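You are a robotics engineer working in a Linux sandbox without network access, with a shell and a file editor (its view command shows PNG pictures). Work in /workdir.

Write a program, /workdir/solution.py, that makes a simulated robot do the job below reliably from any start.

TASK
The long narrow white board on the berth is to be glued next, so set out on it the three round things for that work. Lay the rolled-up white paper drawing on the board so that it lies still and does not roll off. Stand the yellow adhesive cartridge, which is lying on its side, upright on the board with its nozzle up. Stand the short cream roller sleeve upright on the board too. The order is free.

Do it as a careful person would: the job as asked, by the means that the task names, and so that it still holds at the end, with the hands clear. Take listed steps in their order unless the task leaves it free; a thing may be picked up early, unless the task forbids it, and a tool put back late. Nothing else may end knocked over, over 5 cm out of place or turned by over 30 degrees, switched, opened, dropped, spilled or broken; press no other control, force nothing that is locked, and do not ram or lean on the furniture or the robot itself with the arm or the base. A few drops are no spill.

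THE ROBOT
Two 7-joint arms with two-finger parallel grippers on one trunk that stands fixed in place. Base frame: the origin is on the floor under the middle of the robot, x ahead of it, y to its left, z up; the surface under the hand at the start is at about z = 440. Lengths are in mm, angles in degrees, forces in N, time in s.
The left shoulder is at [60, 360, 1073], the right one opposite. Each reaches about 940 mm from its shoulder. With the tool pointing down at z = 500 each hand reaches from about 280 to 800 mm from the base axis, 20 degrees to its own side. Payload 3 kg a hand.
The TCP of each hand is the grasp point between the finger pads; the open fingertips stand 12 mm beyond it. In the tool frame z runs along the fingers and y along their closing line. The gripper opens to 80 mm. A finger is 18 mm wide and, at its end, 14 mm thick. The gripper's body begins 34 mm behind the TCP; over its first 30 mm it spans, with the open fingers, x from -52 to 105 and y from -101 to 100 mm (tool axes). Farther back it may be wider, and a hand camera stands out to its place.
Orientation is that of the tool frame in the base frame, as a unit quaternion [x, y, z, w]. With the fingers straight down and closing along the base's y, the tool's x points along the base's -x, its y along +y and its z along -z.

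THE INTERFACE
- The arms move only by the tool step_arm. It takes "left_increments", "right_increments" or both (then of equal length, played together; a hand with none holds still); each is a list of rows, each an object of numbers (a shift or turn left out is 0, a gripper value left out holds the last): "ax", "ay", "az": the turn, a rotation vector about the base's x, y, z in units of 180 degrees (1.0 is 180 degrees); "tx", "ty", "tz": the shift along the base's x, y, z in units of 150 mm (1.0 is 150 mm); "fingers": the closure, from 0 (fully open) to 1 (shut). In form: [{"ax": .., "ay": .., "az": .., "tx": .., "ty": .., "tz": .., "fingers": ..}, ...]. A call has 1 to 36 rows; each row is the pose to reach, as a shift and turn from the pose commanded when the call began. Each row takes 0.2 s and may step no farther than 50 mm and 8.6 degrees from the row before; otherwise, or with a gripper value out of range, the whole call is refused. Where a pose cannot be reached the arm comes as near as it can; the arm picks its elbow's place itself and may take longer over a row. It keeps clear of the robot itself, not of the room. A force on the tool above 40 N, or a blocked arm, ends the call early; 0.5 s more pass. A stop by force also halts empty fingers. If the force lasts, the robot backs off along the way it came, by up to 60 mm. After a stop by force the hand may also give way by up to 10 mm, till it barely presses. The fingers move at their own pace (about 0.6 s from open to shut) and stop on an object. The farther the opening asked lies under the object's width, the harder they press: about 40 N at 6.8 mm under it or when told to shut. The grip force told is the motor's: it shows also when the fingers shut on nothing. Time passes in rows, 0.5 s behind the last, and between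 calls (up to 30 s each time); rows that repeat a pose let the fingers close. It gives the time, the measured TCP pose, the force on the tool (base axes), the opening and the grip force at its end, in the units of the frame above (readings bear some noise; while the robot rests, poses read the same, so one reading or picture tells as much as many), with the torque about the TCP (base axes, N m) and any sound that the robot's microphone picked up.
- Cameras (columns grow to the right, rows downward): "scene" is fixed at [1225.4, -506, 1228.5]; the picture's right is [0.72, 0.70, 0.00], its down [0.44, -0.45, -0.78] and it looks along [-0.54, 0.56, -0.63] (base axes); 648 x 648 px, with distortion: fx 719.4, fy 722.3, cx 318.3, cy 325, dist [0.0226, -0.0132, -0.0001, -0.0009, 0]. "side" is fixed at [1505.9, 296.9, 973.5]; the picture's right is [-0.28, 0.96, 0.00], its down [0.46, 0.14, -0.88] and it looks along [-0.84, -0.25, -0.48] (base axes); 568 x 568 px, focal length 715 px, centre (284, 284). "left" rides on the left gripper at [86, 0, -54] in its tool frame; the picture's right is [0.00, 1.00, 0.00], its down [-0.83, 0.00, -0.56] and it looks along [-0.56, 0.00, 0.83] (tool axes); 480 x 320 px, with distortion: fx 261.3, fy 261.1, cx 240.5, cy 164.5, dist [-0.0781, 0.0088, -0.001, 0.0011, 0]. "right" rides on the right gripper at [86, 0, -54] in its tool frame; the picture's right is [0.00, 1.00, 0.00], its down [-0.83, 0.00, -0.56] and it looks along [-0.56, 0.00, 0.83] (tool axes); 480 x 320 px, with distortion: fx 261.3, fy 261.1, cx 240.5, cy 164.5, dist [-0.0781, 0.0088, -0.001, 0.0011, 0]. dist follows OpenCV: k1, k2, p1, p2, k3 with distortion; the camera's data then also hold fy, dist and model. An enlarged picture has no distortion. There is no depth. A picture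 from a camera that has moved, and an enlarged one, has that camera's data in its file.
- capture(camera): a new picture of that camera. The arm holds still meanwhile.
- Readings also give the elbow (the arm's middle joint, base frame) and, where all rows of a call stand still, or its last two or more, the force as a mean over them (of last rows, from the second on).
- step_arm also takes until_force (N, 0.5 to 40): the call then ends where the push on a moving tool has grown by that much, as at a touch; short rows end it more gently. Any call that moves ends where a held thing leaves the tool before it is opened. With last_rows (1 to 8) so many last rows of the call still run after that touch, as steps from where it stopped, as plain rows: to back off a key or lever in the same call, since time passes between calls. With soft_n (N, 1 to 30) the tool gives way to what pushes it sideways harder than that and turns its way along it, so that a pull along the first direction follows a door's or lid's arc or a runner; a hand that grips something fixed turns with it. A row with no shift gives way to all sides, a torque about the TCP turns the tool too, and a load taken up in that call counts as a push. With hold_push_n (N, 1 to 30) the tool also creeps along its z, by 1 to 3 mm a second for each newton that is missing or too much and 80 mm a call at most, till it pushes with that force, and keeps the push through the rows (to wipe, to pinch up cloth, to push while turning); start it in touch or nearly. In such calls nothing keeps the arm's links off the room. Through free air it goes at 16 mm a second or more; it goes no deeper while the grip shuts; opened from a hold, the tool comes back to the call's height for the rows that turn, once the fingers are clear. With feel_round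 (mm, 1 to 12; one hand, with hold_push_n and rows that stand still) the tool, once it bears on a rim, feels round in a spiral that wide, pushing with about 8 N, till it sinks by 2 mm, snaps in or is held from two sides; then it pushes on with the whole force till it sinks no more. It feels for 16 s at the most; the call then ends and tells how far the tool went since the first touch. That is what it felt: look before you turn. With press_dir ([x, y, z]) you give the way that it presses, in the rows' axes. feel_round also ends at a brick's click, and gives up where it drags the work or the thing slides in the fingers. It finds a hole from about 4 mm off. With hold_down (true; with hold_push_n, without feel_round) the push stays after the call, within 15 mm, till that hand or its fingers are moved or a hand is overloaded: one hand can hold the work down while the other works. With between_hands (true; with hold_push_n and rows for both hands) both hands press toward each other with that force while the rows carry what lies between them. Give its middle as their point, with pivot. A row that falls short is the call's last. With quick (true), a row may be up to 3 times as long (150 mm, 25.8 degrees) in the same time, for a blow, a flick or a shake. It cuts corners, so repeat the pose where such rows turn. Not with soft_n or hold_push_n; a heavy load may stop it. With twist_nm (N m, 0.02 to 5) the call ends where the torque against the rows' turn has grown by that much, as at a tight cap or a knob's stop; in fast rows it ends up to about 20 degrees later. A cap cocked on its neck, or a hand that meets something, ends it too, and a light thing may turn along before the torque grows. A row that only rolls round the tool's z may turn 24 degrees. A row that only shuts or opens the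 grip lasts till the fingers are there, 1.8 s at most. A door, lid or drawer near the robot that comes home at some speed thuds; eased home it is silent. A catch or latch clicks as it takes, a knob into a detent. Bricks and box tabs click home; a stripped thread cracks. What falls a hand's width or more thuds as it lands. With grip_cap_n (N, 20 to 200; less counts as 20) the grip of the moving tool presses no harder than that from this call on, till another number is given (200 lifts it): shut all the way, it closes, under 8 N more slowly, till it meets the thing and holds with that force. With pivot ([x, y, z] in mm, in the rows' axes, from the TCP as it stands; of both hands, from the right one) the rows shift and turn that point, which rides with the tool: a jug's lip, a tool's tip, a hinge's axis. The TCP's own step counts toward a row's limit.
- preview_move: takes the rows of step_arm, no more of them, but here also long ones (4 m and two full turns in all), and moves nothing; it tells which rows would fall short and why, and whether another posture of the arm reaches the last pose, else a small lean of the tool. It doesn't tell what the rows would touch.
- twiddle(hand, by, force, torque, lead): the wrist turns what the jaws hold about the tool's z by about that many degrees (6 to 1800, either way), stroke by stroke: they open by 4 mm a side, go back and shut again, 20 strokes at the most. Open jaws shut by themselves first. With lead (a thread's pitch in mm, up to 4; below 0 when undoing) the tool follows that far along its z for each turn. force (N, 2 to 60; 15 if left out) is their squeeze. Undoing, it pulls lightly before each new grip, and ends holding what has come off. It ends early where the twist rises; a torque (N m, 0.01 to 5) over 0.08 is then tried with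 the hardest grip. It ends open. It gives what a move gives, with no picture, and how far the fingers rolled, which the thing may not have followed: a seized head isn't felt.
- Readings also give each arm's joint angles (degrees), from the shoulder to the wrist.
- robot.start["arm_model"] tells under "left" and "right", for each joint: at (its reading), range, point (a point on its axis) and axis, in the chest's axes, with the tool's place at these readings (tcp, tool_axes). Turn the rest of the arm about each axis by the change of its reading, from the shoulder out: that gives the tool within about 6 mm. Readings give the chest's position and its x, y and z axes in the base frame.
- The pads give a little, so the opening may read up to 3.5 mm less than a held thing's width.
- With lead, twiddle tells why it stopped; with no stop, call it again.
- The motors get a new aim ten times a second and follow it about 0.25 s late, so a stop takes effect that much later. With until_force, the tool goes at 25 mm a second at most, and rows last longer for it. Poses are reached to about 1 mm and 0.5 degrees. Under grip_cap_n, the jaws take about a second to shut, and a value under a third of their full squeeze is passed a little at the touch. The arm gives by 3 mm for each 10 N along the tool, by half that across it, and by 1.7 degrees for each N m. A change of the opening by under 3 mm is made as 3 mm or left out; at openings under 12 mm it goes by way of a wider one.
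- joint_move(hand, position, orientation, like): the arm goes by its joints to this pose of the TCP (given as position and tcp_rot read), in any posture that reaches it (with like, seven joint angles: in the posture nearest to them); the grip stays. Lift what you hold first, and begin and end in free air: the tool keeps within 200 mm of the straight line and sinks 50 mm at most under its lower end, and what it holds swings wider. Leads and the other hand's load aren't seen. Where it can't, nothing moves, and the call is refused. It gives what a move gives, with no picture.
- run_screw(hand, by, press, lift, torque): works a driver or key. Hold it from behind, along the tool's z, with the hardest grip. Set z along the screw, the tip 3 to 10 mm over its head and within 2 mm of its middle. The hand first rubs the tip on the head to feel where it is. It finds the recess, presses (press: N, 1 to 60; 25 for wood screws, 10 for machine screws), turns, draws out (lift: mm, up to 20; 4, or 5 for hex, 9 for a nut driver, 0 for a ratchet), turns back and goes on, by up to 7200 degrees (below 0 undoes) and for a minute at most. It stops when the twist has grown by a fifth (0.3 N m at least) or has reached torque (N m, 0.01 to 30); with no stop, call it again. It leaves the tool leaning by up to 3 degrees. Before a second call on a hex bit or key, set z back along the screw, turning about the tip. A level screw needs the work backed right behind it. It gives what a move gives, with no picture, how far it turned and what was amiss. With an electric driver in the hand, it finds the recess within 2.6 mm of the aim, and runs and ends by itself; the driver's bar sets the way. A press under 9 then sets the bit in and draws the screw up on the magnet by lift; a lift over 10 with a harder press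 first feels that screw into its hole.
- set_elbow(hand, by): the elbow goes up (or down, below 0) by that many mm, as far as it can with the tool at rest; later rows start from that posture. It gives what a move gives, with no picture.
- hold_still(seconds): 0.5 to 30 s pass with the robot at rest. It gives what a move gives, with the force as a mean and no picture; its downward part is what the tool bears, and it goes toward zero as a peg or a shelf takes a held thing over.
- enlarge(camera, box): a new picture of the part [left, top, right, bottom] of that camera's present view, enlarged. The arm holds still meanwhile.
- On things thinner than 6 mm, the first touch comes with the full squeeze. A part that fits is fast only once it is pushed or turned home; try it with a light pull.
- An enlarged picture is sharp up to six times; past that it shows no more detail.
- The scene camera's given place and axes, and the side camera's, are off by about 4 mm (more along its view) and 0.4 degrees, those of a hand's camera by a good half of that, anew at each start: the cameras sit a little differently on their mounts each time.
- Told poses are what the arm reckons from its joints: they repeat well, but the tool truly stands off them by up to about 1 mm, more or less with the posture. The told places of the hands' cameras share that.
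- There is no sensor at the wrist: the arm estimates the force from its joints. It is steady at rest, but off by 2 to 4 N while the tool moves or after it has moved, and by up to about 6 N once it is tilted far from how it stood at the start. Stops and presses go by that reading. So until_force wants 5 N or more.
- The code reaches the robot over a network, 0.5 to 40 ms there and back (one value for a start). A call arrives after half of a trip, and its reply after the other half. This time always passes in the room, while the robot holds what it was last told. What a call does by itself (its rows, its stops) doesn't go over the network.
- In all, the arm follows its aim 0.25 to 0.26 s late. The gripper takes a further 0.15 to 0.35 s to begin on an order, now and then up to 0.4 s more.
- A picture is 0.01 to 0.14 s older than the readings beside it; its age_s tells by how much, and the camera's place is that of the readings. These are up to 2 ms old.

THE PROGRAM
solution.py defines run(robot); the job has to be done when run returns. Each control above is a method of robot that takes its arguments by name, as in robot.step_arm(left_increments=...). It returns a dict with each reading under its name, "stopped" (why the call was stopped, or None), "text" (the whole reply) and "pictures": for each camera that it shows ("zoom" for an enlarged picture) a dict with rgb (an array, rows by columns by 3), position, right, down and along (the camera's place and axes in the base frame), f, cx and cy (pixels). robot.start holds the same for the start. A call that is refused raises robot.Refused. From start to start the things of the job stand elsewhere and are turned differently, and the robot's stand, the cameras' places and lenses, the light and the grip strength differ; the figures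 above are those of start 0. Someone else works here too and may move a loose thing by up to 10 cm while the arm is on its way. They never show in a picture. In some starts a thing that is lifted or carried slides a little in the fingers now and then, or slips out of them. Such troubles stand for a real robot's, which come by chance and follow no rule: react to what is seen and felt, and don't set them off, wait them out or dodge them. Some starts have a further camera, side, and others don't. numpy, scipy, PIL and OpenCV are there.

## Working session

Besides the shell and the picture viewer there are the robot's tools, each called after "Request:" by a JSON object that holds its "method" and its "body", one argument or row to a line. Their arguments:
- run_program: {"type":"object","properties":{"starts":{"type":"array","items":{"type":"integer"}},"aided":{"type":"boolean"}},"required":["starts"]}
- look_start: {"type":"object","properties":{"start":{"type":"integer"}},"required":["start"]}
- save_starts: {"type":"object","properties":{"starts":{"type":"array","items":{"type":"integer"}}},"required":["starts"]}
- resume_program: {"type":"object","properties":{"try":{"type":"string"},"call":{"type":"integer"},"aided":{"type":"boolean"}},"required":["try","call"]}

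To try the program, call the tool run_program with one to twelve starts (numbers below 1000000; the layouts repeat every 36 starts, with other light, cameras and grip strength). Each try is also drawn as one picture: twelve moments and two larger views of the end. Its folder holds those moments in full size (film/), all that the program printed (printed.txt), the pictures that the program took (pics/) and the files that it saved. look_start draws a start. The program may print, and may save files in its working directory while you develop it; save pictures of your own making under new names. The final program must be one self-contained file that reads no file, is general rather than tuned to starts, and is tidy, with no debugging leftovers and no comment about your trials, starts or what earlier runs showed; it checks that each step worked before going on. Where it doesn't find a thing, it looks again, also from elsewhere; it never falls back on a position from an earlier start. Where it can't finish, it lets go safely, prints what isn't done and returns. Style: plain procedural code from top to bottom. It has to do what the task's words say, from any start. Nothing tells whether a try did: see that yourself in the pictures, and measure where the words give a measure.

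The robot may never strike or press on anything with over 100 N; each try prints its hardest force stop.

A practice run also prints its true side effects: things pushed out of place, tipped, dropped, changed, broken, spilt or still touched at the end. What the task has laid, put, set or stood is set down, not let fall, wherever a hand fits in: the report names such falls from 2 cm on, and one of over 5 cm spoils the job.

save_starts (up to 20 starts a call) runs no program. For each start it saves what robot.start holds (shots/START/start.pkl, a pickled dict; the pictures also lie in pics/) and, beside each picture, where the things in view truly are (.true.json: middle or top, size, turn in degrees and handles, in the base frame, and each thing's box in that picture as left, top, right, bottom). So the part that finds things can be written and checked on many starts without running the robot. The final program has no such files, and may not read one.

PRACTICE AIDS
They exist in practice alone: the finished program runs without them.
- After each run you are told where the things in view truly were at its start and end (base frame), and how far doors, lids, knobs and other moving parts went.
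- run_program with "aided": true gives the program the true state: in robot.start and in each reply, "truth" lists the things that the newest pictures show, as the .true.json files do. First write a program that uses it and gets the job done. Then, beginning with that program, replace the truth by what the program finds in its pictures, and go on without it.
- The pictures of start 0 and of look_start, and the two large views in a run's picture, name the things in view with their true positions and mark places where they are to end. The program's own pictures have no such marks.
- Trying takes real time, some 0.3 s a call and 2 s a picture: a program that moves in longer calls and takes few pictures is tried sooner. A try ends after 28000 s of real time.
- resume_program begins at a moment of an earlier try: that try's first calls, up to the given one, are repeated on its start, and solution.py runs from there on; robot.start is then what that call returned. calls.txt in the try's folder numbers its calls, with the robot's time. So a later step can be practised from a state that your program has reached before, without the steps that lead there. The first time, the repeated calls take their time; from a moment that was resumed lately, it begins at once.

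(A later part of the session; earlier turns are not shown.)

```bash
cd /workdir && cat src/d_plan.py
```

```text
# ---------------------------------------------------------------- planning
# A hold is where a thing's centre and axis lie in the tool frame.

SPOTS = np.arange(-390.0, 391.0, 10.0)           # places along the board's middle line
RETREAT = 70.0                                   # how far the open hand draws back
LIFT = 40.0                                      # height at which carrying begins and ends


def strain(arm, joints, error):
    margin = np.minimum(joints - arm['range'][:, 0], arm['range'][:, 1] - joints).min(axis=-1)
    return 1.5 * lack(margin, np.radians(10)) + 0.5 * joints[:, 2] ** 2 + np.minimum(error / 3, 5) ** 2


def settle(arm, joints, places, frames):
    _, tool, _, axes = forward(arm, joints)
    joints[:, 6] += dot(turn_between(tool, frames), axes[:, 6])
    for _ in range(14):
        joints, error = joint_step(arm, joints, places, frames)
        joints[:, :6] = np.clip(joints[:, :6], *arm['range'][:6].T)
    middle = arm['range'][6].mean()
    joints[:, 6] = middle + (joints[:, 6] - middle + np.pi) % (2 * np.pi) - np.pi
    return joints, strain(arm, joints, error)


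def reach(arm, joints, places, frames):
    """Joint angles for poses and their strain, found from the given angles or else with the wrist aimed first."""
    found, cost = settle(arm, joints + np.zeros((len(places), 7)), places, frames)
    stuck = np.nonzero(cost > 0.2)[0]
    if len(stuck):
        aimed, aims = (joints + np.zeros((len(places), 7)))[stuck], frames[stuck, :, 2]
        forearm, hinge = np.swapaxes(forward(arm, aimed)[3][:, 4:6], 0, 1)
        wanted = np.cross(forearm, aims)
        aimed[:, 4] += np.arctan2(dot(np.cross(hinge, wanted), forearm), dot(hinge, wanted))
        aimed[:, 4] = (aimed[:, 4] + np.pi) % (2 * np.pi) - np.pi
        aimed[:, 5] = np.arccos(np.clip(dot(forearm, aims), -1, 1))
        aimed, other = settle(arm, aimed, places[stuck], frames[stuck])
        better = other + 0.1 < cost[stuck]
        found[stuck[better]], cost[stuck[better]] = aimed[better], other[better] + 0.1
    return found, cost


def arm_cost(job, hand, joints):
    centres, radii = arm_balls(job['arms'][hand], joints)
    return (crowding(job, hand, centres[:, :5], radii[:5])
            + 4 * lack((ground_gap(job['board'], centres) - radii).min(axis=-1), 30))


def pose_cost(job, hand, places, frames, shifts, name=None):
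    """Cost of tool poses at a thing, together with the poses at these shifts from them."""
    balls = np.vstack([PALM_BALLS, finger_balls(open_for(name))])
    leeway = np.where(np.arange(len(balls)) < len(PALM_BALLS), 0.0, 9.0) - balls[:, 3]
    cost, joints = np.zeros(len(places)), np.tile(joints_of(job, hand), (len(places), 1))
    for shift in shifts:
        live = cost < 6
        centres = place_balls(balls, (places + shift)[live], frames[live])
        cost[live] = np.maximum(cost[live], crowding(job, hand, centres, balls[:, 3], name)
                                + 30 * lack((ground_gap(job['board'], centres) + leeway).min(axis=-1), 12))
    cost[cost >= 6] = np.inf
    for shift in shifts[::max(len(shifts) - 1, 1)]:
        live = cost < 8
        if live.any():
            joints[live], strained = reach(job['arms'][hand], joints[live], (places + shift)[live], frames[live])
            cost[live] += 0.7 * (strained + arm_cost(job, hand, joints[live]))
    return cost


def open_for(name):
    return 80.0 if name is None else 2 * SHAPES[name]['radius'] + 22


def thing_balls(name, centres, axes):
    radius, half = SHAPES[name]['radius'], SHAPES[name]['half']
    stations = np.linspace(0.7 * radius - half, half - 0.7 * radius, int(1.6 * half / radius) + 1)
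    return centres[..., None, :] + stations[:, None] * axes[..., None, :], np.full(len(stations), radius + 1)


def possible_holds(name):
    """Centres, axes and costs of the holds that leave the palm clear of the thing."""
    offsets = dict(roll=np.arange(-80, 81, 20), sleeve=[-30, 0, 30], cartridge=[-10, -3, 5])[name]
    angle, offset = (part.ravel() for part in np.meshgrid(np.radians(np.arange(0, 360, 10)), offsets))
    axes = np.stack([np.sin(angle), 0 * angle, np.cos(angle)], axis=1)
    centres = 2 * UP - offset[:, None] * axes
    gaps = thing_gap(dict(name=name, centre=centres[:, None], axis=axes[:, None]), PALM_BALLS[:, :3]) - PALM_BALLS[:, 3]
    cost = dict(roll=0.7 * (offset / 100) ** 2 + 2 * axes[:, 2] ** 2,
                sleeve=0.5 * (1 + np.sign(offset) * axes[:, 2]) + 0.3 * axes[:, 0] ** 2,
                cartridge=((offset + 3) / 20) ** 2 + 4 * axes[:, 2] ** 2 + 0.4 * (axes[:, 0] < 0))[name]
    good = (gaps.min(axis=1) > 7) & (cost < 1.2)
    return centres[good], axes[good], cost[good]


def axis_frames(axes, sideways):
    sideways = unit(sideways - dot(sideways, axes)[..., None] * axes)
    axes = axes + 0 * sideways
    return np.stack([np.cross(sideways, axes), sideways, axes], axis=-1)


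def tool_frames(hold_axes, axis, standing):
    """For each hold, the sensible tool frames all round a thing's axis: hold numbers and frames."""
    first = np.array([1.0, 0.0, 0.0]) if standing else unit(np.cross(UP, axis))
    spins = np.radians(np.arange(0, 360, 10))[:, None]
    around = axis_frames(axis, np.cos(spins) * first + np.sin(spins) * np.cross(axis, first))
    frames = around @ np.swapaxes(axis_frames(hold_axes, np.array([0.0, 1.0, 0.0])), 1, 2)[:, None]
    sensible = (frames[..., 2, 2] < (0.35 if standing else -0.6)) & (np.abs(frames[..., 2, 1]) < 0.4)
    return np.nonzero(sensible)[0], frames[sensible]


def pickings(job, hand, name, holds):
    """The ways to take a thing where it is: hold numbers, places, frames and costs."""
    pose = job['things'][name]
    index, frames = tool_frames(holds[1], pose['axis'], pose['standing'])
    places = pose['centre'] - np.einsum('nij,nj->ni', frames, holds[0][index])
    back = -frames[:, :, 2]
    cost = pose_cost(job, hand, places, frames, [130 * back, LIFT * UP, 60 * back, 0.0], name)
    return index, places, frames, cost + holds[2][index] + 0.4 * (1 - back[:, 2]) + frames[:, 2, 1] ** 2


def goal_centres(job, name, spots):
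    shape = SHAPES[name]
    height = shape['half'] if shape['stands'] else shape['radius']
    return job['board']['centre'] + np.multiply.outer(spots, job['board']['axis']) + height * UP


def placings(job, hand, name, holds):
    """The ways to set a held thing on the board: hold and spot numbers, axes, hovers, places, frames and costs.

    The hover is the shift from which the thing comes down; it lies farther back where the cord hangs low.
    """
    shape, along = SHAPES[name], job['board']['axis']
    goals = goal_centres(job, name, SPOTS)
    hovers = LIFT * UP - np.outer([0, 35, 70], along)
    tight = np.array([crowding(job, hand, *thing_balls(name, goals + hover, UP if shape['stands'] else along), name)
                      for hover in [*hovers, 6 * UP]])
    hover = hovers[np.argmin(tight[:3] + [[0.0], [0.05], [0.1]], axis=0)]
    behind_cord = np.minimum.accumulate(grid_gap(job['cord grid'], goals * [1, 1, 0] + (BOARD_Z + 80) * UP)) < 45
    spot_cost = np.maximum(tight[:3].min(axis=0), tight[3]) + behind_cord * (2.5 if shape['stands'] else 0.6)
    near = np.nonzero((np.linalg.norm(goals - job['arms'][hand]['point'][1], axis=1) < 1000) & (spot_cost < 6)
                      & (np.abs(SPOTS) + footprint(name) < BOARD_LENGTH / 2 - 8))[0]
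    near = near[spot_cost[near] < spot_cost[near].min(initial=6) + 3.0]
    ways = []
    for axis in [UP] if shape['stands'] else [along, -along]:
        index, frames = tool_frames(holds[1], axis, shape['stands'])
        spot, which = (part.ravel() for part in np.meshgrid(near, np.arange(len(index))))
        ways.append((index[which], spot, np.tile(axis, (len(spot), 1)), frames[which]))
    index, spot, axes, frames = (np.concatenate(part) for part in zip(*ways))
    places = goals[spot] - np.einsum('nij,nj->ni', frames, holds[0][index])
    cost = pose_cost(job, hand, places, frames, [-RETREAT * frames[:, :, 2], hover[spot], 0.0], name)
    return index, spot, axes, hover[spot], places, frames, cost + spot_cost[spot] + 2 * frames[:, 2, 1] ** 2


def footprint(name):
    return SHAPES[name]['radius' if SHAPES[name]['stands'] else 'half']


def spacing_costs(job, name):
    """For each spot of a thing: the least cost of fitting the other two on the board as well."""
    total, grids = 0.0, {}
    for axis, other in enumerate(SHAPES):
        form = [-1 if i == axis else 1 for i in range(3)]
        if other != name and is_set_out(job, other):
            spots, cost = np.array([on_board(job['board'], job['things'][other]['centre'])[0]]), np.zeros(1)
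        else:
            spots, cost = SPOTS, np.minimum(job['prospects'].get(other, 0 * SPOTS), 20) * (other != name)
            cost = cost + 2 * lack(BOARD_LENGTH / 2 - np.abs(SPOTS) - footprint(other), 25)
        total, grids[other] = total + cost.reshape(form), spots.reshape(form)
    for one, other, wanted in (('roll', 'sleeve', 38), ('roll', 'cartridge', 38), ('sleeve', 'cartridge', 55)):
        total = total + 5 * lack(np.abs(grids[one] - grids[other]) - footprint(one) - footprint(other), wanted)
    return total.min(axis=tuple(axis for axis, other in enumerate(SHAPES) if other != name))


def weigh_up(job, name):
    """For each hand: its pickings, and the cost of each hold at each spot. It also notes the thing's prospects."""
    holds, choices, prospect = possible_holds(name), {}, np.full(len(SPOTS), np.inf)
    for hand in HANDS:
        index, places, frames, cost = pickings(job, hand, name, holds)
        for place, frame in job['failed grasps']:
            cost += 2 * ((np.linalg.norm(places - place, axis=1) < 25) & (dot(frames[:, :, 0], frame[:, 0]) > 0.8))
        easiest = np.argsort(cost)
        easiest = easiest[np.sort(np.unique(index[easiest], return_index=True)[1])][:30]
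        easiest = easiest[cost[easiest] < min(cost.min(), prospect.min(), 6) + 2]
        table = np.full((len(holds[0]), len(SPOTS)), np.inf)
        if len(easiest):
            which, spot, *_, turned, effort = placings(job, hand, name, [part[index[easiest]] for part in holds])
            if len(which):
                effort += 0.15 * np.linalg.norm(turn_between(frames[easiest][which], turned), axis=1)
                np.minimum.at(table, (index[easiest][which], spot), effort)
            prospect = np.minimum(prospect, (cost[easiest, None] + table[index[easiest]]).min(axis=0))
        choices[hand] = index, places, frames, cost, table
    job['prospects'][name] = prospect
    return holds, choices


def unlike_best(job, hand, frames, cost):
    """Numbers and costs of up to three good poses that differ in turn; less turning from now is better."""
    chosen = []
    if len(cost):
        cost = cost + 0.08 * np.linalg.norm(turn_between(pose_of(job, hand)[1], frames), axis=1)
    while len(chosen) < 3 and cost.min(initial=np.inf) < 10:
        best = np.argmin(cost)
        chosen.append((best, cost[best]))
        cost[np.linalg.norm(turn_between(frames[best], frames), axis=1) < 0.5] = np.inf
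    return chosen


def choose_grasps(job, name):
    """A few goals, the best first, for taking a thing so that it can also be set out."""
    holds, choices = weigh_up(job, name)
    spacing, goals = spacing_costs(job, name), []
    for hand, (index, places, frames, cost, table) in choices.items():
        later = (table + spacing - spacing.min()).min(axis=1)
        goals += [dict(hand=hand, place=places[i], frame=frames[i], hover=-130 * frames[i, :, 2], cost=total,
                       hemmed_in=cost[i] > 3.5, hold=dict(name=name, centre=holds[0][index[i]], axis=holds[1][index[i]]))
                  for i, total in unlike_best(job, hand, frames, cost + later[index])]
    return sorted(goals, key=lambda goal: goal['cost'])


def choose_placings(job, hand):
    """A few goals, the best first, for setting out what the hand holds."""
    hold, name = job['held'], job['held']['name']
    _, spot, axes, hovers, places, frames, cost = placings(job, hand, name, (hold['centre'][None], hold['axis'][None]))
    spacing = spacing_costs(job, name)
    return [dict(hand=hand, place=places[i], frame=frames[i], hover=hovers[i], cost=total,
                 axis=axes[i], centre=goal_centres(job, name, SPOTS[spot[i]]))
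            for i, total in unlike_best(job, hand, frames, cost + (spacing - spacing.min())[spot])]


def aligned(hold, centre, axis, frame):
    """The tool pose nearest to a frame at which a hold lies at this centre and along this axis."""
    frame = Rotation.align_vectors([axis], [frame @ hold['axis']])[0].as_matrix() @ frame
    return centre - frame @ hold['centre'], frame


def plan_route(job, goal):
    """Places, frames and cost of a way in three legs to a goal's hover, from where the arm can reach the goal."""
    hand, hold, place, frame = goal['hand'], job['held'], goal['place'] + goal['hover'], goal['frame']
    arm, joints, (start_place, start_frame) = job['arms'][hand], joints_of(job, hand), pose_of(job, hand)
    end_joints = reach(arm, joints, place[None], frame[None])[0][0]
    balls = np.vstack([PALM_BALLS, finger_balls(opening_of(job, hand))])
    if hold:
        balls = np.vstack([balls, np.column_stack(thing_balls(hold['name'], hold['centre'], hold['axis']))])
    shares = np.linspace(0, 1, 90)[:, None]
    swing = forward(arm, joints + shares * (end_joints - joints))[1]
    swing = turn(shares * turn_between(swing[-1], frame) + (1 - shares) * turn_between(swing[0], start_frame)) @ swing
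    span = np.linalg.norm(place - start_place) + 100 * np.abs(end_joints - joints).max()
    steps = int(np.clip(span / 80, 3, 8))
    weights = np.array([np.interp(np.arange(4 * steps + 1), [0, steps, 3 * steps, 4 * steps], one) for one in np.eye(4)]).T

    def course(rows):
        """A row holds the two corners, as shifts from the straight line, and the share of the turn made at each."""
        corners = np.tile(np.c_[start_place + np.outer([0, 0.25, 0.75, 1], place - start_place), [0, 0.25, 0.75, 1]],
                          (len(rows), 1, 1))
        corners[:, 1:3] += rows.reshape(-1, 2, 4)
        points = weights @ corners
        return points[..., :3], swing[np.round(np.clip(points[..., 3], 0, 1) * (len(swing) - 1)).astype(int)]

    def cost(rows):
        places, frames = course(rows)
        tracked, strained = [np.tile(joints, (len(rows), 1))], 0.0
        for step_place, step_frame in [*zip(np.swapaxes(places, 0, 1), np.swapaxes(frames, 0, 1)),
                                       (place - goal['hover'] / 2, frame), (goal['place'], frame)][1:]:
            moved = tracked[-1]
            for _ in range(3):
                moved, error = joint_step(arm, moved, step_place, step_frame)
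                moved = np.clip(moved, *arm['range'].T)
            tracked.append(moved)
            strained = np.maximum(strained, 0.4 * strain(arm, moved, error / 3))
        centres = place_balls(balls, places, frames)
        low = (ground_gap(job['board'], centres) - balls[:, 3]).min(axis=-1)
        tight = (crowding(job, hand, centres, balls[:, 3]) + 4 * lack(low, 32)
                 + arm_cost(job, hand, np.stack(tracked[:-2], axis=1).reshape(-1, 7)).reshape(len(rows), -1))
        length = np.linalg.norm(np.diff(places, axis=1), axis=2).sum(axis=1)
        height = low.mean(axis=1) / 400 if hold else 0.1 * lack(low, 150).mean(axis=1)
        return (tight.max(axis=1) + 2 * tight.mean(axis=1) + strained + length / 1500 + height
                + 0.1 * np.abs(rows[:, 3::4]).sum(axis=1))

    size = min(0.3 * span + 15, 130)
    row, value = minimise(cost, [0, 0, 0.3 * size, 0] * 2, [size, size, size, 0.2] * 2, rounds=9, count=112)
    places, frames = course(row[None])
    return places[0], frames[0], value
```

```bash
cd /workdir && cat src/c_room.py; cat dev/hook.py; cat dev/edit.py; cat dev/pl.sh
```

```text
# ---------------------------------------------------------------- what is in the way

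GRID_CORNER, GRID_STEP, GRID_SHAPE = np.array([50.0, -750.0, BERTH_Z + 4]), 10.0, (105, 175, 70)


def cord_map(view):
    """Two maps: nearness to a thin dark line, and whether such a line could be seen there."""
    light, free = view['maps'][..., 2], view['maps'][..., 3]
    behind = cv2.morphologyEx(light, cv2.MORPH_CLOSE, np.ones((15, 15)))
    line = (behind - light > 0.55) & (light < -0.8) & (view['maps'][..., 0] < 0.15) & (free > 0)
    line &= ~ndimage.binary_dilation(ndimage.binary_erosion(line, np.ones((8, 8))), np.ones((17, 17)))
    distance = cv2.distanceTransform((~line).astype(np.uint8), cv2.DIST_L2, 3)
    return np.dstack([1 / (1 + (distance / 7) ** 2), ramp(behind, -1.1, -0.4) * free]).astype(np.float32), line


def cord_points(rows, lengths):
    """Points of cords that leave the berth at x, y toward a yaw and hang with a given radius of bend."""
    bend = np.abs(rows[:, 3:]) + 1e-3
    run, rise = bend * np.arcsinh(lengths / bend), np.hypot(bend, np.maximum(lengths, 0)) - bend
    foot = np.c_[rows[:, :2], np.full(len(rows), BERTH_Z + 3)]
    return foot[:, None] + run[..., None] * direction(rows[:, 2])[:, None] + rise[..., None] * UP


def trail_points(foot, yaw, rows, lengths):
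    """Points of cords that lie on the berth, from a foot on. A row holds a turn and five shifts to the side."""
    aside = rows[:, 1:] @ np.array([np.interp(lengths, np.linspace(0, lengths[-1], 5), one) for one in np.eye(5)])
    way = direction(yaw + rows[:, :1])
    return foot + lengths[:, None] * way + aside[..., None] * np.cross(UP, way)


def find_cord(board, views):
    """Points along a cord that hangs down across the board and trails on over the berth; none if none shows."""
    maps, lines = zip(*[cord_map(view) for view in views])

    def agreement(points):
        near, seen = np.stack([sample(view, points, image) for view, image in zip(views, maps)], axis=1)
        return ((near * seen).sum(axis=0) / (seen.sum(axis=0) + 1.5)) ** 2

    def cost(rows):
        points = cord_points(rows, np.linspace(0, 520, 27))
        along, across = on_board(board, points)
        crosses = (across[:, 0] * across[:, -1] < 0) & (np.abs(along).max(axis=1) < BOARD_LENGTH / 2)
        hanging = ramp(points[..., 2], BERTH_Z - 20, BERTH_Z + 50)
        return ramp(rows[:, 3], 240, 500) - crosses * (hanging * agreement(points)).mean(axis=1)

    feet = np.vstack([cast(view, np.argwhere(line)[::5, ::-1], BERTH_Z + 3) for view, line in zip(views, lines)
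                      if line.any()] + [np.array([[500.0, 0.0, BERTH_Z]])])
    feet = np.unique(np.round(feet[in_workspace(feet), :2] / 16), axis=0) * 16
    feet = feet[np.argsort(-agreement(np.c_[feet, np.full(len(feet), BERTH_Z + 3)]))[:200]]
    rows = np.array([(*foot, yaw, bend) for foot in feet
                     for yaw in np.radians(np.arange(0, 360, 10)) for bend in (120, 200)])
    values, fits = np.concatenate([cost(part) for part in np.array_split(rows, 10)]), []
    for _ in range(8):
        best = rows[np.argmin(values)]
        fits.append(minimise(cost, best, [15, 15, 0.1, 30], rounds=10))
        values[(np.linalg.norm(rows[:, :2] - best[:2], axis=1) < 40) & (np.cos(rows[:, 2] - best[2]) > 0.95)] = 0
    row, value = min(fits, key=lambda fit: fit[1])
    if value > -0.08:
        return np.zeros((0, 3))
    hanging = cord_points(row[None], np.arange(0, 1000, 5.0))[0]

    def trail_cost(rows):
        points = trail_points(hanging[0], row[2] + np.pi, rows, np.linspace(0, 480, 49))
        return (np.diff(rows[:, 1:], 2) ** 2).sum(axis=1) / 40000 - agreement(points).mean(axis=1)

    rows = np.array([[turned, shift, 0, 0, 0, 0] for turned in np.radians(np.arange(-70, 71, 2)) for shift in (-15, 0, 15)])
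    trail, _ = minimise(trail_cost, rows[np.argmin(trail_cost(rows))], [0.03] + [12] * 5, rounds=10)
    return np.vstack([trail_points(hanging[0], row[2] + np.pi, trail[None], np.arange(0, 481, 5.0))[0, ::-1], hanging])


def caught_end(job, pose):
    """The level direction toward that end of the roll at which the cord may run into it; else zeros."""
    trail, axis = job['cord'][job['cord'][:, 2] < BERTH_Z + 30], unit(pose['axis'] * [1, 1, 0])
    gaps = thing_gap(dict(pose, axis=axis), np.c_[trail[:, :2], np.full(len(trail), pose['centre'][2])])
    if pose['name'] != 'roll' or gaps.min(initial=np.inf) > 18:
        return np.zeros(3)
    return axis * np.sign(dot(trail[np.argmin(gaps)] - pose['centre'], axis))


def clutter_map(view):
    """Two maps: too dark or too coloured for the bare berth, and seen."""
    s = np.moveaxis(view['maps'], 2, 0)
    odd = np.maximum(ramp(s[2], -0.8, -1.2), ramp(np.maximum(np.abs(s[0]), np.abs(s[1])), 0.22, 0.35))
    return np.dstack([cv2.dilate(odd, np.ones((5, 5))), s[3] * (1 - is_yellow(s))]).astype(np.float32)


def in_rail(board, views, points):
    """Which points lie in or behind the low rail beyond the board's near end; it shows by the blue tape on its top."""
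    def line(rows):
        normals = turn(rows[:, 1:] * UP) @ board['axis']
        return board['centre'] * [1, 1, 0] + (BERTH_Z + RAIL_HEIGHT) * UP - rows[:, :1] * normals, normals

    def cost(rows):
        middles, normals = (part[:, None] for part in line(rows))
        top = middles + np.linspace(-500, 500, 51)[:, None] * np.cross(UP, normals)
        tape, inside = (np.stack([sample(view, top + by * normals) for view in views], axis=1) for by in (-6, 6))
        seen = tape[3] * inside[3] * np.array([1.0 if view['camera'] in HANDS else 0.2 for view in views])[:, None, None]
        return -(seen * (is_blue(tape) - 0.7 * is_blue(inside))).sum(axis=(0, 2)) / (seen.sum(axis=(0, 2)) + 20)

    row, value = minimise(cost, [BOARD_LENGTH / 2 + 50, 0], [40, 0.1], count=200)
    middles, normals = line(row[None])
    return (dot(points - middles[0], normals[0]) < 0) & (points[..., 2] < BERTH_Z + RAIL_HEIGHT) & (value < -0.1)


def distance_grid(filled):
    if not filled.any():
        return np.full(GRID_SHAPE, 1000.0, np.float32)
    return (ndimage.distance_transform_edt(~filled) * GRID_STEP).astype(np.float32)


def map_room(job, views):
    """Distance grids for the hanging cord and for whatever no picture shows to be bare berth.

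    Such clutter is taken to reach 70 mm up. The side of the board from which nothing is fetched
    gets no close look, so the hands keep 130 mm above all of it.
    """
    job['cord'] = find_cord(job['board'], views)
    cells = np.round((job['cord'] - GRID_CORNER) / GRID_STEP).astype(int)
    filled = np.zeros(GRID_SHAPE, bool)
    filled[tuple(cells[((cells >= 0) & (cells < GRID_SHAPE)).all(axis=1)].T)] = True
    job['cord grid'] = distance_grid(filled)

    points = GRID_CORNER + GRID_STEP * np.moveaxis(np.indices((*GRID_SHAPE[:2], 13), np.float32), 0, -1)
    odd, seen = np.stack([sample(view, points, clutter_map(view)) for view in views], axis=1)
    clutter = ((odd * seen).sum(axis=0) > 0.75 * seen.sum(axis=0)) & (seen.sum(axis=0) > 1.5)
    along, across = on_board(job['board'], points)
    clutter &= (np.abs(along) > BOARD_LENGTH / 2 + 10) | (np.abs(across) > BOARD_WIDTH / 2 + 30)
    clutter &= (points[..., 2] < BERTH_Z + 70) & ndimage.maximum_filter(clutter[..., :3].any(axis=2), 3)[..., None]
    for pose in job['things'].values():
        clutter &= thing_gap(pose, points) > 14
    clutter[..., 2:] &= ndimage.binary_opening(clutter, np.ones((2, 2, 3)))[..., 2:]
    side = np.sign(sum(on_board(job['board'], pose['centre'])[1] for pose in job['things'].values()))
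    filled = np.zeros(GRID_SHAPE, bool)
    filled[..., :13] = clutter | in_rail(job['board'], views, points) | (-side * across > BOARD_WIDTH / 2 + 68)
    job['clutter grid'] = distance_grid(filled)


def grid_gap(grid, points):
    cells = np.moveaxis((points - GRID_CORNER) / GRID_STEP, -1, 0)
    return ndimage.map_coordinates(grid, cells, order=1, mode='nearest') - 3


def box_gap(*beyond):
    """Distance to a box, from how far points lie beyond each pair of its faces."""
    return np.sqrt(sum(np.maximum(part, 0) ** 2 for part in beyond)) + np.minimum(np.maximum.reduce(beyond), 0)


def ground_gap(board, points):
    along, across = on_board(board, points)
    return np.minimum(points[..., 2] - BERTH_Z, box_gap(np.abs(along) - BOARD_LENGTH / 2,
                                                        np.abs(across) - BOARD_WIDTH / 2, points[..., 2] - BOARD_Z))


def thing_gap(pose, points):
    offset, shape = points - pose['centre'], SHAPES[pose['name']]
    along = dot(offset, pose['axis'])
    return box_gap(np.abs(along) - shape['half'],
                   np.sqrt(np.maximum(dot(offset, offset) - along ** 2, 0)) - shape['radius'])


def robot_gap(hand, points):
    """Distance to the other arm, which waits at its rest, and to the plate that the arms stand on."""
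    gap = box_gap(points[..., 0] - 170, np.abs(points[..., 1]) - 480, np.abs(points[..., 2] - 710) - 30)
    for height, radius in ((80, 110), (230, 80), (340, 80)):
        gap = np.minimum(gap, np.linalg.norm(points - REST[HANDS[hand == 'right']] - height * UP, axis=-1) - radius)
    return gap


def crowding(job, hand, centres, radii, skip=None):
    """A cost for sets of balls: 0 with room to spare, 1 to 3 at a touch. The thing named in skip is left out."""
    def worst(gaps, wanted):
        return lack((gaps - radii).min(axis=-1), wanted)

    cost = 2 * worst(grid_gap(job['cord grid'], centres), 35) + worst(grid_gap(job['clutter grid'], centres), 18)
    for name, pose in job['things'].items():
        if name != skip:
            cost += 3 * worst(thing_gap(pose, centres), 35)
    return cost + 2 * worst(robot_gap(hand, centres), 40)




# ======================= development hook (not part of the final program)
import pickle as _pk, time as _tm
_LOG = dict(views=[], events=[])
_T0 = _tm.time()
def _r(x, n=0):
    return np.round(np.asarray(x, float), n).tolist() if n else np.round(np.asarray(x, float)).astype(int).tolist()
def _ps(p):
    if not p: return str(p)
    return f"{p['name']}{'^' if p.get('standing') else '_'} {_r(p['centre'])} ax{_r(p['axis'],2)} m{p.get('match',0):.2f}"
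def _say(job, *a):
    print(f"[{job['reading']['t']:.0f}|{_tm.time()-_T0:.0f}]", *a)
def _wrap(name, after):
    f = globals()[name]
    def g(*a, **k):
        r = f(*a, **k); after(r, *a, **k); return r
    globals()[name] = g
def _mv(v, job, camera, picture):
    v['id'] = len(_LOG['views'])
    rd = {k: x for k, x in job['reading'].items() if k not in ('pictures', 'text', 'truth')}
    _LOG['views'].append(dict(camera=camera, picture=dict(picture), reading=rd, held=job['held'], shifts=dict(job['camera shifts']), truth=job.get('truth')))
def _ids(views): return [v['id'] for v in views]
def _ev(kind, job, **k):
    _LOG['events'].append(dict(kind=kind, t=job['reading']['t'], board=job.get('board'), things=dict(job['things']), held=job['held'], cord=job.get('cord'), **k))
def _loc(r, job, name, views):
    _say(job, 'locate', name, _ids(views), _ps(r), '' if r or name not in job['things'] else 'LOST' if job['things'][name]['lost'] else 'kept'); _ev('locate', job, name=name, views=_ids(views), result=r)
def _stock(r, job, views):
    _say(job, 'stock', r, _ps(job.get('board')))
def _room(r, job, views):
    _say(job, 'cord', _r(job['cord'][[0, 97, 157]]) if len(job['cord']) else None, {k: _r(v) for k, v in job['camera shifts'].items()}); _ev('stock', job, views=_ids(views))
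def _fh(r, job, hand):
    views = [dict(id=len(_LOG['views']) - 1)]
    h = job['held']; _say(job, 'hold', _ids(views), f'm{r:.2f}', _r(h['centre'], 1), 'ang %.1f' % np.degrees(np.arctan2(h['axis'][0], h['axis'][2]))); _ev('hold', job, hand=hand, views=_ids(views))
def _send(r, job, hand, places, frames, opening=None, **o):
    d = job['reading']; p, F = pose_of(job, hand)
    _say(job, ' send', hand[0], len(places), _r(p), 'z', _r(F[:, 2], 1), 'e%.0f' % np.linalg.norm(p - places[-1]), 'q', _r(d[hand + '_joint angles']), 'w', d[hand + '_gripper_width'], 'g', round(d[hand + '_grip_force']), 'F', _r(d[hand + '_contact_force']), (d['stopped'] or '')[:90], *[(k, v) for k, v in d.items() if ('sound' in k or 'heard' in k) and v])
def _gs(r, job, name):
    _say(job, 'grasps', name, [(g['hand'][0], float(round(g['cost'], 2)), _r(g['hold']['centre']), _r(g['frame'][:, 2], 1), _r(g['frame'][:, 0], 1)) for g in r[:2]])
def _pl(r, job, hand):
    _say(job, 'placings', [(float(round(g['cost'], 2)), _r(on_board(job['board'], g['centre'])[0]), _r(g['frame'][:, 2], 1), _r(g['frame'][:, 0], 1)) for g in r[:2]])
def _rt(r, job, goal):
    hand, place = goal['hand'], goal['place'] + goal['hover']
    _say(job, ' route', hand[0], _r(place), 'cost %.2f' % r[2], 'top', _r(r[0][:, 2].max()))
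for _n, _f in (('shed_cord', lambda r, job, *a: _say(job, 'shed %.2f' % r)), ('nudge', lambda r, job, *a: _say(job, 'nudged')), ('locate_board', lambda r, job, *a: r and _say(job, 'BOARD', _ps(job['board']))), ('make_view', _mv), ('locate', _loc), ('take_stock', _stock), ('map_room', _room), ('fit_hold', _fh), ('send', _send), ('choose_grasps', _gs), ('choose_placings', _pl), ('plan_route', _rt)):
    _wrap(_n, _f)
_run = run
def run(robot):
    import traceback
    _LOG['start'] = {k: v for k, v in robot.start.items() if k != 'pictures'}
    try:
        _run(robot)
    except Exception:
        traceback.print_exc(file=__import__('sys').stdout)
    finally:
        for v in _LOG['views']:
            v['picture']['rgb'] = cv2.imencode('.png', np.ascontiguousarray(v['picture']['rgb']))[1]
        _pk.dump(_LOG, open('log.pkl', 'wb'))
        print(' ' * 3000)
def sub(path, pairs):
    s=open(path).read()
    for a,b in pairs:
        if isinstance(a,tuple):
            i=s.index(a[0]); j=s.index(a[1],i) if a[1] else len(s); s=s[:i]+b+s[j:]
        else:
            assert a in s,(path,a); s=s.replace(a,b)
    open(path,'w').write(s)
#!/bin/bash
# compact log: pl.sh RUN T0 T1
grep -v '^ *$' /workdir/runs/$1/printed.txt | awk -F'[][|]' -v a=$2 -v b=$3 '($2>=a && $2<=b) || $0 !~ /^\[/' | sed -E 's/\|[0-9]+\]/]/; s/, /,/g; s/ q \[[^]]*\]//; s/-0\.0([],])/0\1/g; s/([[,])0\.0([],])/\10\2/g; s/stopped in row ([0-9]+) \((left|right) hand\)/STOP\1/; s/the force on the tool chang.*/force/; s/  +/ /g; s/locate (....)[a-z]* \[([0-9]+)[0-9,]*\] [a-z]*/loc \1 v\2 /' | cut -c1-${4:-150}
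```

```bash
cd /workdir && ls runs; for r in $(ls runs | tail -4); do echo "== $r"; dev/pl.sh $r 0 2000 170 | awk '/grasps sleeve/{f=1} /grasps cartridge/{f=0} f' | grep -v '^\[[0-9]*\] loc \(roll\|cart\)' | head -60; done
```

```text
002_start1
005_start0
006_start17
006_start49
006_start9
007_start16
008_start1
009_start0
009_start11
009_start13
009_start14
009_start17
009_start32
009_start34
009_start43
009_start7
009_start9
010_start0
010_start13
010_start17
010_start43
011_start0
011_start13
011_start17
011_start43
012_start17
013_start17
016_start40
016_start45
016_start53
016_start54
== 016_start40
[101] grasps sleeve [('r',0.81,[0,0,32],[0,0,-1.0],[-1.0,0,0.0]),('r',0.84,[0,0,32],[0,0,-1.0],[-0.9,-0.5,0])]
[101] route r [676,-177,652] cost 0.26 top 652
[115] send r 12 [676,-176,652] z [0,0,-1.0] e2 w 58.4 g 0 F [-2,0,-1] 
[115] loc slee v21 ^ [683,-178,490] ax[0,0.0,1.0] m0.79 
[117] send r 6 [682,-179,582] z [0,0,-1.0] e1 w 58.4 g 0 F [-1,0,-1] 
[117] loc slee v22 ^ [682,-180,490] ax[0,0.0,1.0] m0.82 
[120] send r 13 [682,-180,522] z [0,0,-1.0] e0 w 58.4 g 0 F [-1,-3,-2] 
[122] send r 3 [682,-180,522] z [0,0,-1.0] e0 w 28.4 g 5 F [-1,-3,-2] STOP3: the held thing left the tool; the commanded pose is now the
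[124] send r 6 [682,-180,562] z [0,0.0,-1.0] e0 w 28.4 g 3 F [-1,0,-2] 
[124] hold [23] m0.87 [-8.0,0,52.8] ang 178.4
[124] placings [(0.8,-290,[0,0,-1.0],[-1.0,0,0.0]),(0.84,-290,[0,0,-1.0],[-0.9,-0.5,0])]
[124] route r [351,113,627] cost 2.08 top 635
[124] route r [352,110,627] cost 2.08 top 636
[124] route r [352,116,627] cost 2.07 top 638
[136] send r 22 [351,113,627] z [0,0,-1.0] e0 w 28.4 g 4 F [-2,-1,0] 
[136] hold [24] m0.73 [-12.2,0,46.7] ang 173.1
[139] send r 4 [351,113,596] z [-0.1,0,-1.0] e0 w 28.4 g 4 F [-2,0,0] 
[142] send r 12 [350,112,568] z [-0.1,0,-1.0] e1 w 28.4 g 3 F [0,-1,-1] 
[143] send r 7 [350,113,622] z [-0.1,0,-1.0] e0 w 28.4 g 4 F [-2,-1,-1] 
[143] hold [27] m0.73 [-11.3,0,40.3] ang 173.8
[146] send r 5 [350,113,589] z [-0.1,0,-1.0] e0 w 28.4 g 4 F [-1,-2,0] 
[149] send r 12 [351,114,566] z [-0.1,0,-1.0] e5 w 28.4 g 3 F [-2,-1,-1] STOP12: force
[149] hold [30] m0.71 [-11.4,0,40.5] ang 173.8
[150] send r 3 [351,114,566] z [-0.1,0,-1.0] e0 w 40.3 g 0 F [-2,-1,0] 
[152] send r 3 [351,114,566] z [-0.1,0,-1.0] e0 w 58.4 g 0 F [-1,-1,-1] 
[154] send r 6 [358,113,636] z [-0.1,0,-1.0] e1 w 58.4 g 0 F [-2,-1,-1] 
[156] loc slee v31 ^ [339,115,534] ax[0,0.0,1.0] m0.79 
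== 016_start45
[185] grasps sleeve [('r',0.23,[0,0,32],[0,0,-1.0],[-1.0,0,0.0]),('r',0.26,[0,0,32],[0,0,-1.0],[-0.9,-0.5,0])]
[185] route r [732,-236,652] cost 0.30 top 652
[198] send r 14 [732,-235,652] z [0,0,-1.0] e1 w 58.3 g 0 F [-1,1,0] 
[198] loc slee v33 ^ [736,-238,490] ax[0,0.0,1.0] m0.75 
[200] send r 6 [736,-239,583] z [0,0.0,-1.0] e1 w 58.3 g 0 F [0,1,3] 
[200] loc slee v34 ^ [737,-239,490] ax[0,0.0,1.0] m0.84 
[204] send r 13 [738,-238,522] z [0,0,-1.0] e1 w 58.3 g 0 F [0,1,2] 
[206] send r 3 [737,-239,522] z [0,0,-1.0] e0 w 29.7 g 3 F [0,0,2] 
[208] send r 6 [737,-239,561] z [0,0,-1.0] e0 w 29.7 g 3 F [0,1,0] 
[208] hold [35] m0.84 [-4.8,0,45.6] ang 179.2
[208] placings [(0.21,-280,[0,0,-1.0],[-1.0,0,0.0]),(0.25,-280,[0,0,-1.0],[-0.9,0.5,0])]
[208] route r [413,115,620] cost 1.18 top 635
[216] send r 23 [413,114,620] z [0,0,-1.0] e1 w 29.7 g 2 F [-1,0,1] 
[217] hold [36] m0.74 [-6.6,0,45.6] ang 178.9
[220] send r 4 [412,115,594] z [0,0,-1.0] e1 w 29.7 g 3 F [-1,0,1] 
[222] send r 12 [411,115,566] z [0,0,-1.0] e1 w 29.7 g 3 F [0,0,2] 
[228] send r 3 [411,115,567] z [0,0,-1.0] e0 w 57.8 g 0 F [0,0,2] 
[230] send r 6 [412,115,636] z [0,0,-1.0] e1 w 57.8 g 0 F [0,1,1] 
[232] loc slee v39 ^ [406,117,534] ax[0,0.0,1.0] m0.79 
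== 016_start53
[98] grasps sleeve [('l',0.1,[0,0,32],[0,0,-1.0],[-1.0,0,0.0]),('l',0.18,[0,0,32],[0,0,-1.0],[-0.3,0.9,0])]
[98] route r [420,-140,950] cost 0.36 top 950
[115] send r 16 [420,-140,949] z [-0.2,0,-1.0] e1 w 54.0 g 0 F [1,1,0] 
[115] route l [673,59,652] cost 0.37 top 1000
[121] send l 18 [672,59,651] z [0,0,-1.0] e1 w 58.1 g 0 F [0,0,0] 
[121] loc slee v21 ^ [677,56,490] ax[0,0.0,1.0] m0.87 
[123] send l 6 [678,55,582] z [0,0,-1.0] e1 w 58.1 g 0 F [-1,0,2] 
[123] loc slee v22 ^ [678,55,490] ax[0,0.0,1.0] m0.86 
[127] send l 13 [678,55,523] z [0,0.0,-1.0] e1 w 58.1 g 0 F [1,0,1] 
[129] send l 3 [678,55,523] z [0,0.0,-1.0] e0 w 29.7 g 3 F [1,0,1] 
[131] send l 6 [678,55,562] z [0,0.0,-1.0] e1 w 30.5 g 5 F [1,1,-1] 
[131] hold [23] m0.84 [-2.3,0,42.7] ang -178.7
[131] placings [(0.09,-280,[0,0,-1.0],[-1.0,0,0]),(0.13,-280,[0,0,-1.0],[-0.9,0.5,0])]
[131] route l [367,165,617] cost 0.70 top 617
[137] send l 18 [368,164,617] z [0,0,-1.0] e1 w 29.4 g 2 F [1,-2,-1] 
[141] send l 3 [368,165,617] z [0,0.0,-1.0] e0 w 58.3 g 0 F [0,-1,-1] 
[143] send l 6 [366,165,686] z [0,0.0,-1.0] e1 w 58.3 g 0 F [1,0,-2] 
[145] loc slee v24 ^ [367,164,534] ax[0,0.0,1.0] m0.78 
== 016_start54
[104] grasps sleeve [('r',0.77,[10,0,30],[0.3,0,-0.9],[-0.9,0,-0.3]),('r',0.85,[10,0,30],[0.3,0.2,-0.9],[-0.8,-0.5,-0.3])]
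[104] route r [686,-48,644] cost 0.45 top 644
[114] send r 8 [686,-48,643] z [0.3,0,-0.9] e1 w 58.2 g 0 F [-1,-1,-1] 
[114] loc slee v21 ^ [731,-47,490] ax[0,0.0,1.0] m0.87 
[116] send r 6 [709,-49,578] z [0.3,0,-0.9] e1 w 58.2 g 0 F [0,0,1] 
[116] loc slee v22 ^ [733,-47,490] ax[0,0.0,1.0] m0.84 
[119] send r 13 [733,-46,522] z [0.3,0,-0.9] e1 w 58.2 g 0 F [1,0,0] 
[121] send r 3 [733,-46,523] z [0.3,0,-0.9] e0 w 23.5 g 13 F [1,0,0] STOP3: the held thing left the tool; the commanded pose is now the
[124] send r 6 [733,-46,562] z [0.3,0,-0.9] e0 w 28.5 g 0 F [0,-2,-1] 
[128] send r 3 [733,-46,562] z [0.3,0,-0.9] e0 w 57.5 g 0 F [0,-2,-1] 
[130] send r 6 [708,-46,627] z [0.3,0,-0.9] e1 w 57.5 g 0 F [1,0,0] 
[132] loc slee v23 ^ [731,-46,490] ax[0,0.0,1.0] m0.89 
[132] grasps sleeve [('r',0.71,[10,0,30],[0.3,0.1,-0.9],[-0.9,-0.2,-0.3]),('r',0.94,[-10,0,30],[0.3,0.1,-0.9],[0.9,0.2,0.3])]
[132] route r [686,-54,644] cost 0.29 top 644
[139] send r 2 [686,-54,644] z [0.3,0.1,-0.9] e1 w 57.5 g 0 F [0,-1,-1] 
[139] loc slee v27 ^ [731,-46,490] ax[0,0.0,1.0] m0.86 
[141] send r 6 [710,-50,579] z [0.3,0.1,-0.9] e1 w 57.5 g 0 F [0,-1,0] 
[141] loc slee v28 ^ [733,-45,490] ax[0,0.0,1.0] m0.84 
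[145] send r 13 [733,-46,521] z [0.3,0.1,-0.9] e1 w 57.5 g 0 F [0,-1,1] 
[147] send r 3 [733,-45,522] z [0.3,0.1,-0.9] e1 w 23.7 g 14 F [0,-1,1] STOP3: the held thing left the tool; the commanded pose is now the
[149] send r 6 [732,-45,562] z [0.3,0.1,-0.9] e1 w 29.4 g 3 F [-1,-1,-1] 
[153] send r 3 [733,-45,562] z [0.3,0.1,-0.9] e0 w 58.4 g 0 F [-1,-1,-1] 
[155] send r 6 [709,-49,628] z [0.3,0.1,-0.9] e0 w 58.4 g 0 F [0,-1,0] 
[157] loc slee v29 ^ [731,-46,490] ax[0,0.0,1.0] m0.89 
[157] grasps sleeve [('r',0.72,[10,0,30],[0.3,0.1,-0.9],[-0.9,-0.2,-0.3]),('r',0.97,[-10,0,30],[0.3,0.1,-0.9],[0.9,0.2,0.3])]
[157] route r [686,-53,644] cost 0.29 top 644
[167] send r 1 [687,-53,644] z [0.3,0.1,-0.9] e0 w 58.4 g 0 F [0,-1,-2] 
[167] loc slee v33 ^ [731,-45,490] ax[0,0.0,1.0] m0.87 
[169] send r 6 [710,-50,579] z [0.3,0.1,-0.9] e1 w 58.4 g 0 F [0,0,1] 
[169] loc slee v34 ^ [733,-44,490] ax[0,0.0,1.0] m0.85 
[173] send r 13 [732,-44,521] z [0.3,0.1,-0.9] e1 w 58.4 g 0 F [1,0,2] 
[175] send r 3 [732,-43,522] z [0.3,0.1,-0.9] e1 w 28.8 g 4 F [0,0,1] STOP3: the held thing left the tool; the commanded pose is now the
[177] send r 6 [732,-43,562] z [0.3,0.1,-0.9] e1 w 28.5 g 4 F [0,-1,-2] 
[177] hold [35] m0.82 [9.6,0,37.2] ang -162.5
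[177] placings [(0.14,-280,[0.2,0.2,-1.0],[-0.7,-0.6,-0.3]),(0.14,-280,[0.3,0.1,-1.0],[-0.9,-0.2,-0.3])]
[177] route r [420,115,612] cost 0.50 top 621
[183] send r 18 [420,115,612] z [0.2,0.2,-1.0] e1 w 28.5 g 4 F [0,-1,-1] 
[183] hold [36] m0.78 [8.5,0,37.6] ang -162.4
[185] send r 4 [418,114,586] z [0.2,0.2,-1.0] e1 w 28.5 g 4 F [0,-1,-1] 
[188] send r 12 [419,114,566] z [0.2,0.2,-1.0] e7 w 28.5 g 3 F [0,-1,-1] STOP11: force
[188] hold [39] m0.78 [8.2,0,43.4] ang -162.4
[190] send r 3 [419,114,566] z [0.2,0.2,-1.0] e1 w 39.6 g 0 F [0,-1,-2] 
[191] send r 3 [419,114,566] z [0.2,0.2,-1.0] e0 w 57.5 g 0 F [0,-1,-2] 
[193] send r 6 [402,101,632] z [0.2,0.2,-1.0] e1 w 57.5 g 0 F [0,-1,-2] 
[195] loc slee v40 ^ [417,110,534] ax[0,0.0,1.0] m0.77 
```

```bash
cd /workdir && for r in 009_start0 009_start14 009_start32 010_start43 011_start0 011_start13; do echo "== $r"; dev/pl.sh $r 0 2000 130 | awk '/grasps sleeve/{f=1} /grasps cartridge/{f=0} f' | grep -v '^\[[0-9]*\] loc \(roll\|cart\)' | grep -v route | head -18; done
```

```text
== 009_start0
== 009_start14
== 009_start32
== 010_start43
== 011_start0
[83] grasps sleeve [('r',0.1,[0,0,32],[0,0,-1.0],[-1.0,0,0.0]),('r',0.12,[0,0,32],[0,0,-1.0],[-0.9,-0.5,0])]
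[93] send r 12 [664,-147,653] z [0,0,-1.0] e1 w 57.9 F [-1,1,-1] 
[93] loc slee v19 ^ [667,-153,490] ax[0,0.0,1.0] m0.78 
[95] send r 7 [667,-154,576] z [0,0,-1.0] e2 w 57.9 F [-2,1,1] 
[95] loc slee v20 ^ [664,-152,490] ax[0,0.0,1.0] m0.83 
[98] send r 11 [665,-152,522] z [0,0,-1.0] e1 w 57.9 F [-1,0,1] 
[101] send r 3 [665,-152,523] z [0,0,-1.0] e0 w 21.1 F [-2,-1,5] 
[103] send r 6 [665,-151,562] z [0,0,-1.0] e1 w 21.1 F [0,-1,0] 
[103] hold [21] m0.65 [-43.9,0,54.6] ang 143.4
[103] placings [(0.18,-270,[-0.6,-0.1,-0.8],[-0.8,-0.1,0.6]),(0.23,-270,[0,-0.6,-0.8],[0,-0.8,0.6])]
[110] send r 21 [372,168,644] z [-0.6,-0.1,-0.8] e1 w 21.1 F [-1,0,-1] 
[110] hold [22] m0.64 [-56.1,0,68.2] ang 142.7
[110] placings [(0.15,-270,[-0.6,-0.1,-0.8],[-0.8,-0.1,0.6]),(0.24,-270,[0.3,-0.5,-0.8],[0.4,-0.7,0.6])]
[114] send r 3 [374,170,663] z [-0.6,-0.1,-0.8] e1 w 21.1 F [-1,0,2] 
[114] hold [23] m0.63 [-60.7,0,69.9] ang 141.2
[116] send r 4 [372,169,638] z [-0.6,-0.1,-0.8] e0 w 21.1 F [-1,0,0] 
[118] send r 11 [373,168,612] z [-0.6,-0.1,-0.8] e1 w 21.1 F [-2,1,1] 
[120] send r 7 [372,169,666] z [-0.6,-0.1,-0.8] e1 w 21.1 F [-1,0,-1] 
== 011_start13
[80] grasps sleeve [('l',0.54,[15,0,28],[-0.5,0.1,-0.9],[0.9,-0.2,-0.5]),('l',0.55,[15,0,28],[-0.5,-0.2,-0.9],[0.8,0.3,-0.5])]
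[91] send l 12 [585,498,634] z [-0.5,0.1,-0.9] e1 w 57.6 F [-2,1,2] 
[91] loc slee v19 ^ [523,512,490] ax[0,0.0,1.0] m0.86 
[93] send l 7 [551,506,569] z [-0.5,0.1,-0.9] e0 w 57.6 F [0,1,2] 
[93] loc slee v20 ^ [521,511,490] ax[0,0.0,1.0] m0.77 
[96] send l 12 [522,511,521] z [-0.5,0.1,-0.9] e0 w 57.6 F [-1,2,2] 
[99] send l 3 [522,511,522] z [-0.5,0.1,-0.9] e1 w 22.0 F [-1,2,3] 
[101] send l 6 [522,511,561] z [-0.5,0.1,-0.9] e1 w 21.7 F [-1,0,1] 
[101] hold [21] m0.59 [-31.1,0,50.3] ang -174.8
[101] placings [(0.23,-260,[-0.1,0,-1.0],[1.0,-0.2,-0.1]),(0.37,-150,[0,0.1,-1.0],[0.2,-1.0,-0.1])]
[112] send l 24 [260,386,621] z [-0.1,0,-1.0] e0 w 21.7 F [-1,-1,1] 
[112] hold [22] m0.63 [-26.5,0,52.0] ang -169.4
[113] send l 4 [260,386,592] z [-0.2,0,-1.0] e0 w 21.7 F [0,0,1] 
[116] send l 11 [261,386,566] z [-0.2,0,-1.0] e1 w 21.7 F [-1,-1,2] 
[118] send l 7 [260,386,621] z [-0.2,0,-1.0] e1 w 21.7 F [-1,0,0] 
[118] hold [23] m0.63 [-25.3,0,52.6] ang -168.2
[119] send l 4 [260,386,592] z [-0.2,0,-1.0] e0 w 21.7 F [-1,0,1] 
[122] send l 11 [260,386,566] z [-0.2,0,-1.0] e0 w 21.7 F [-1,1,3] 
```

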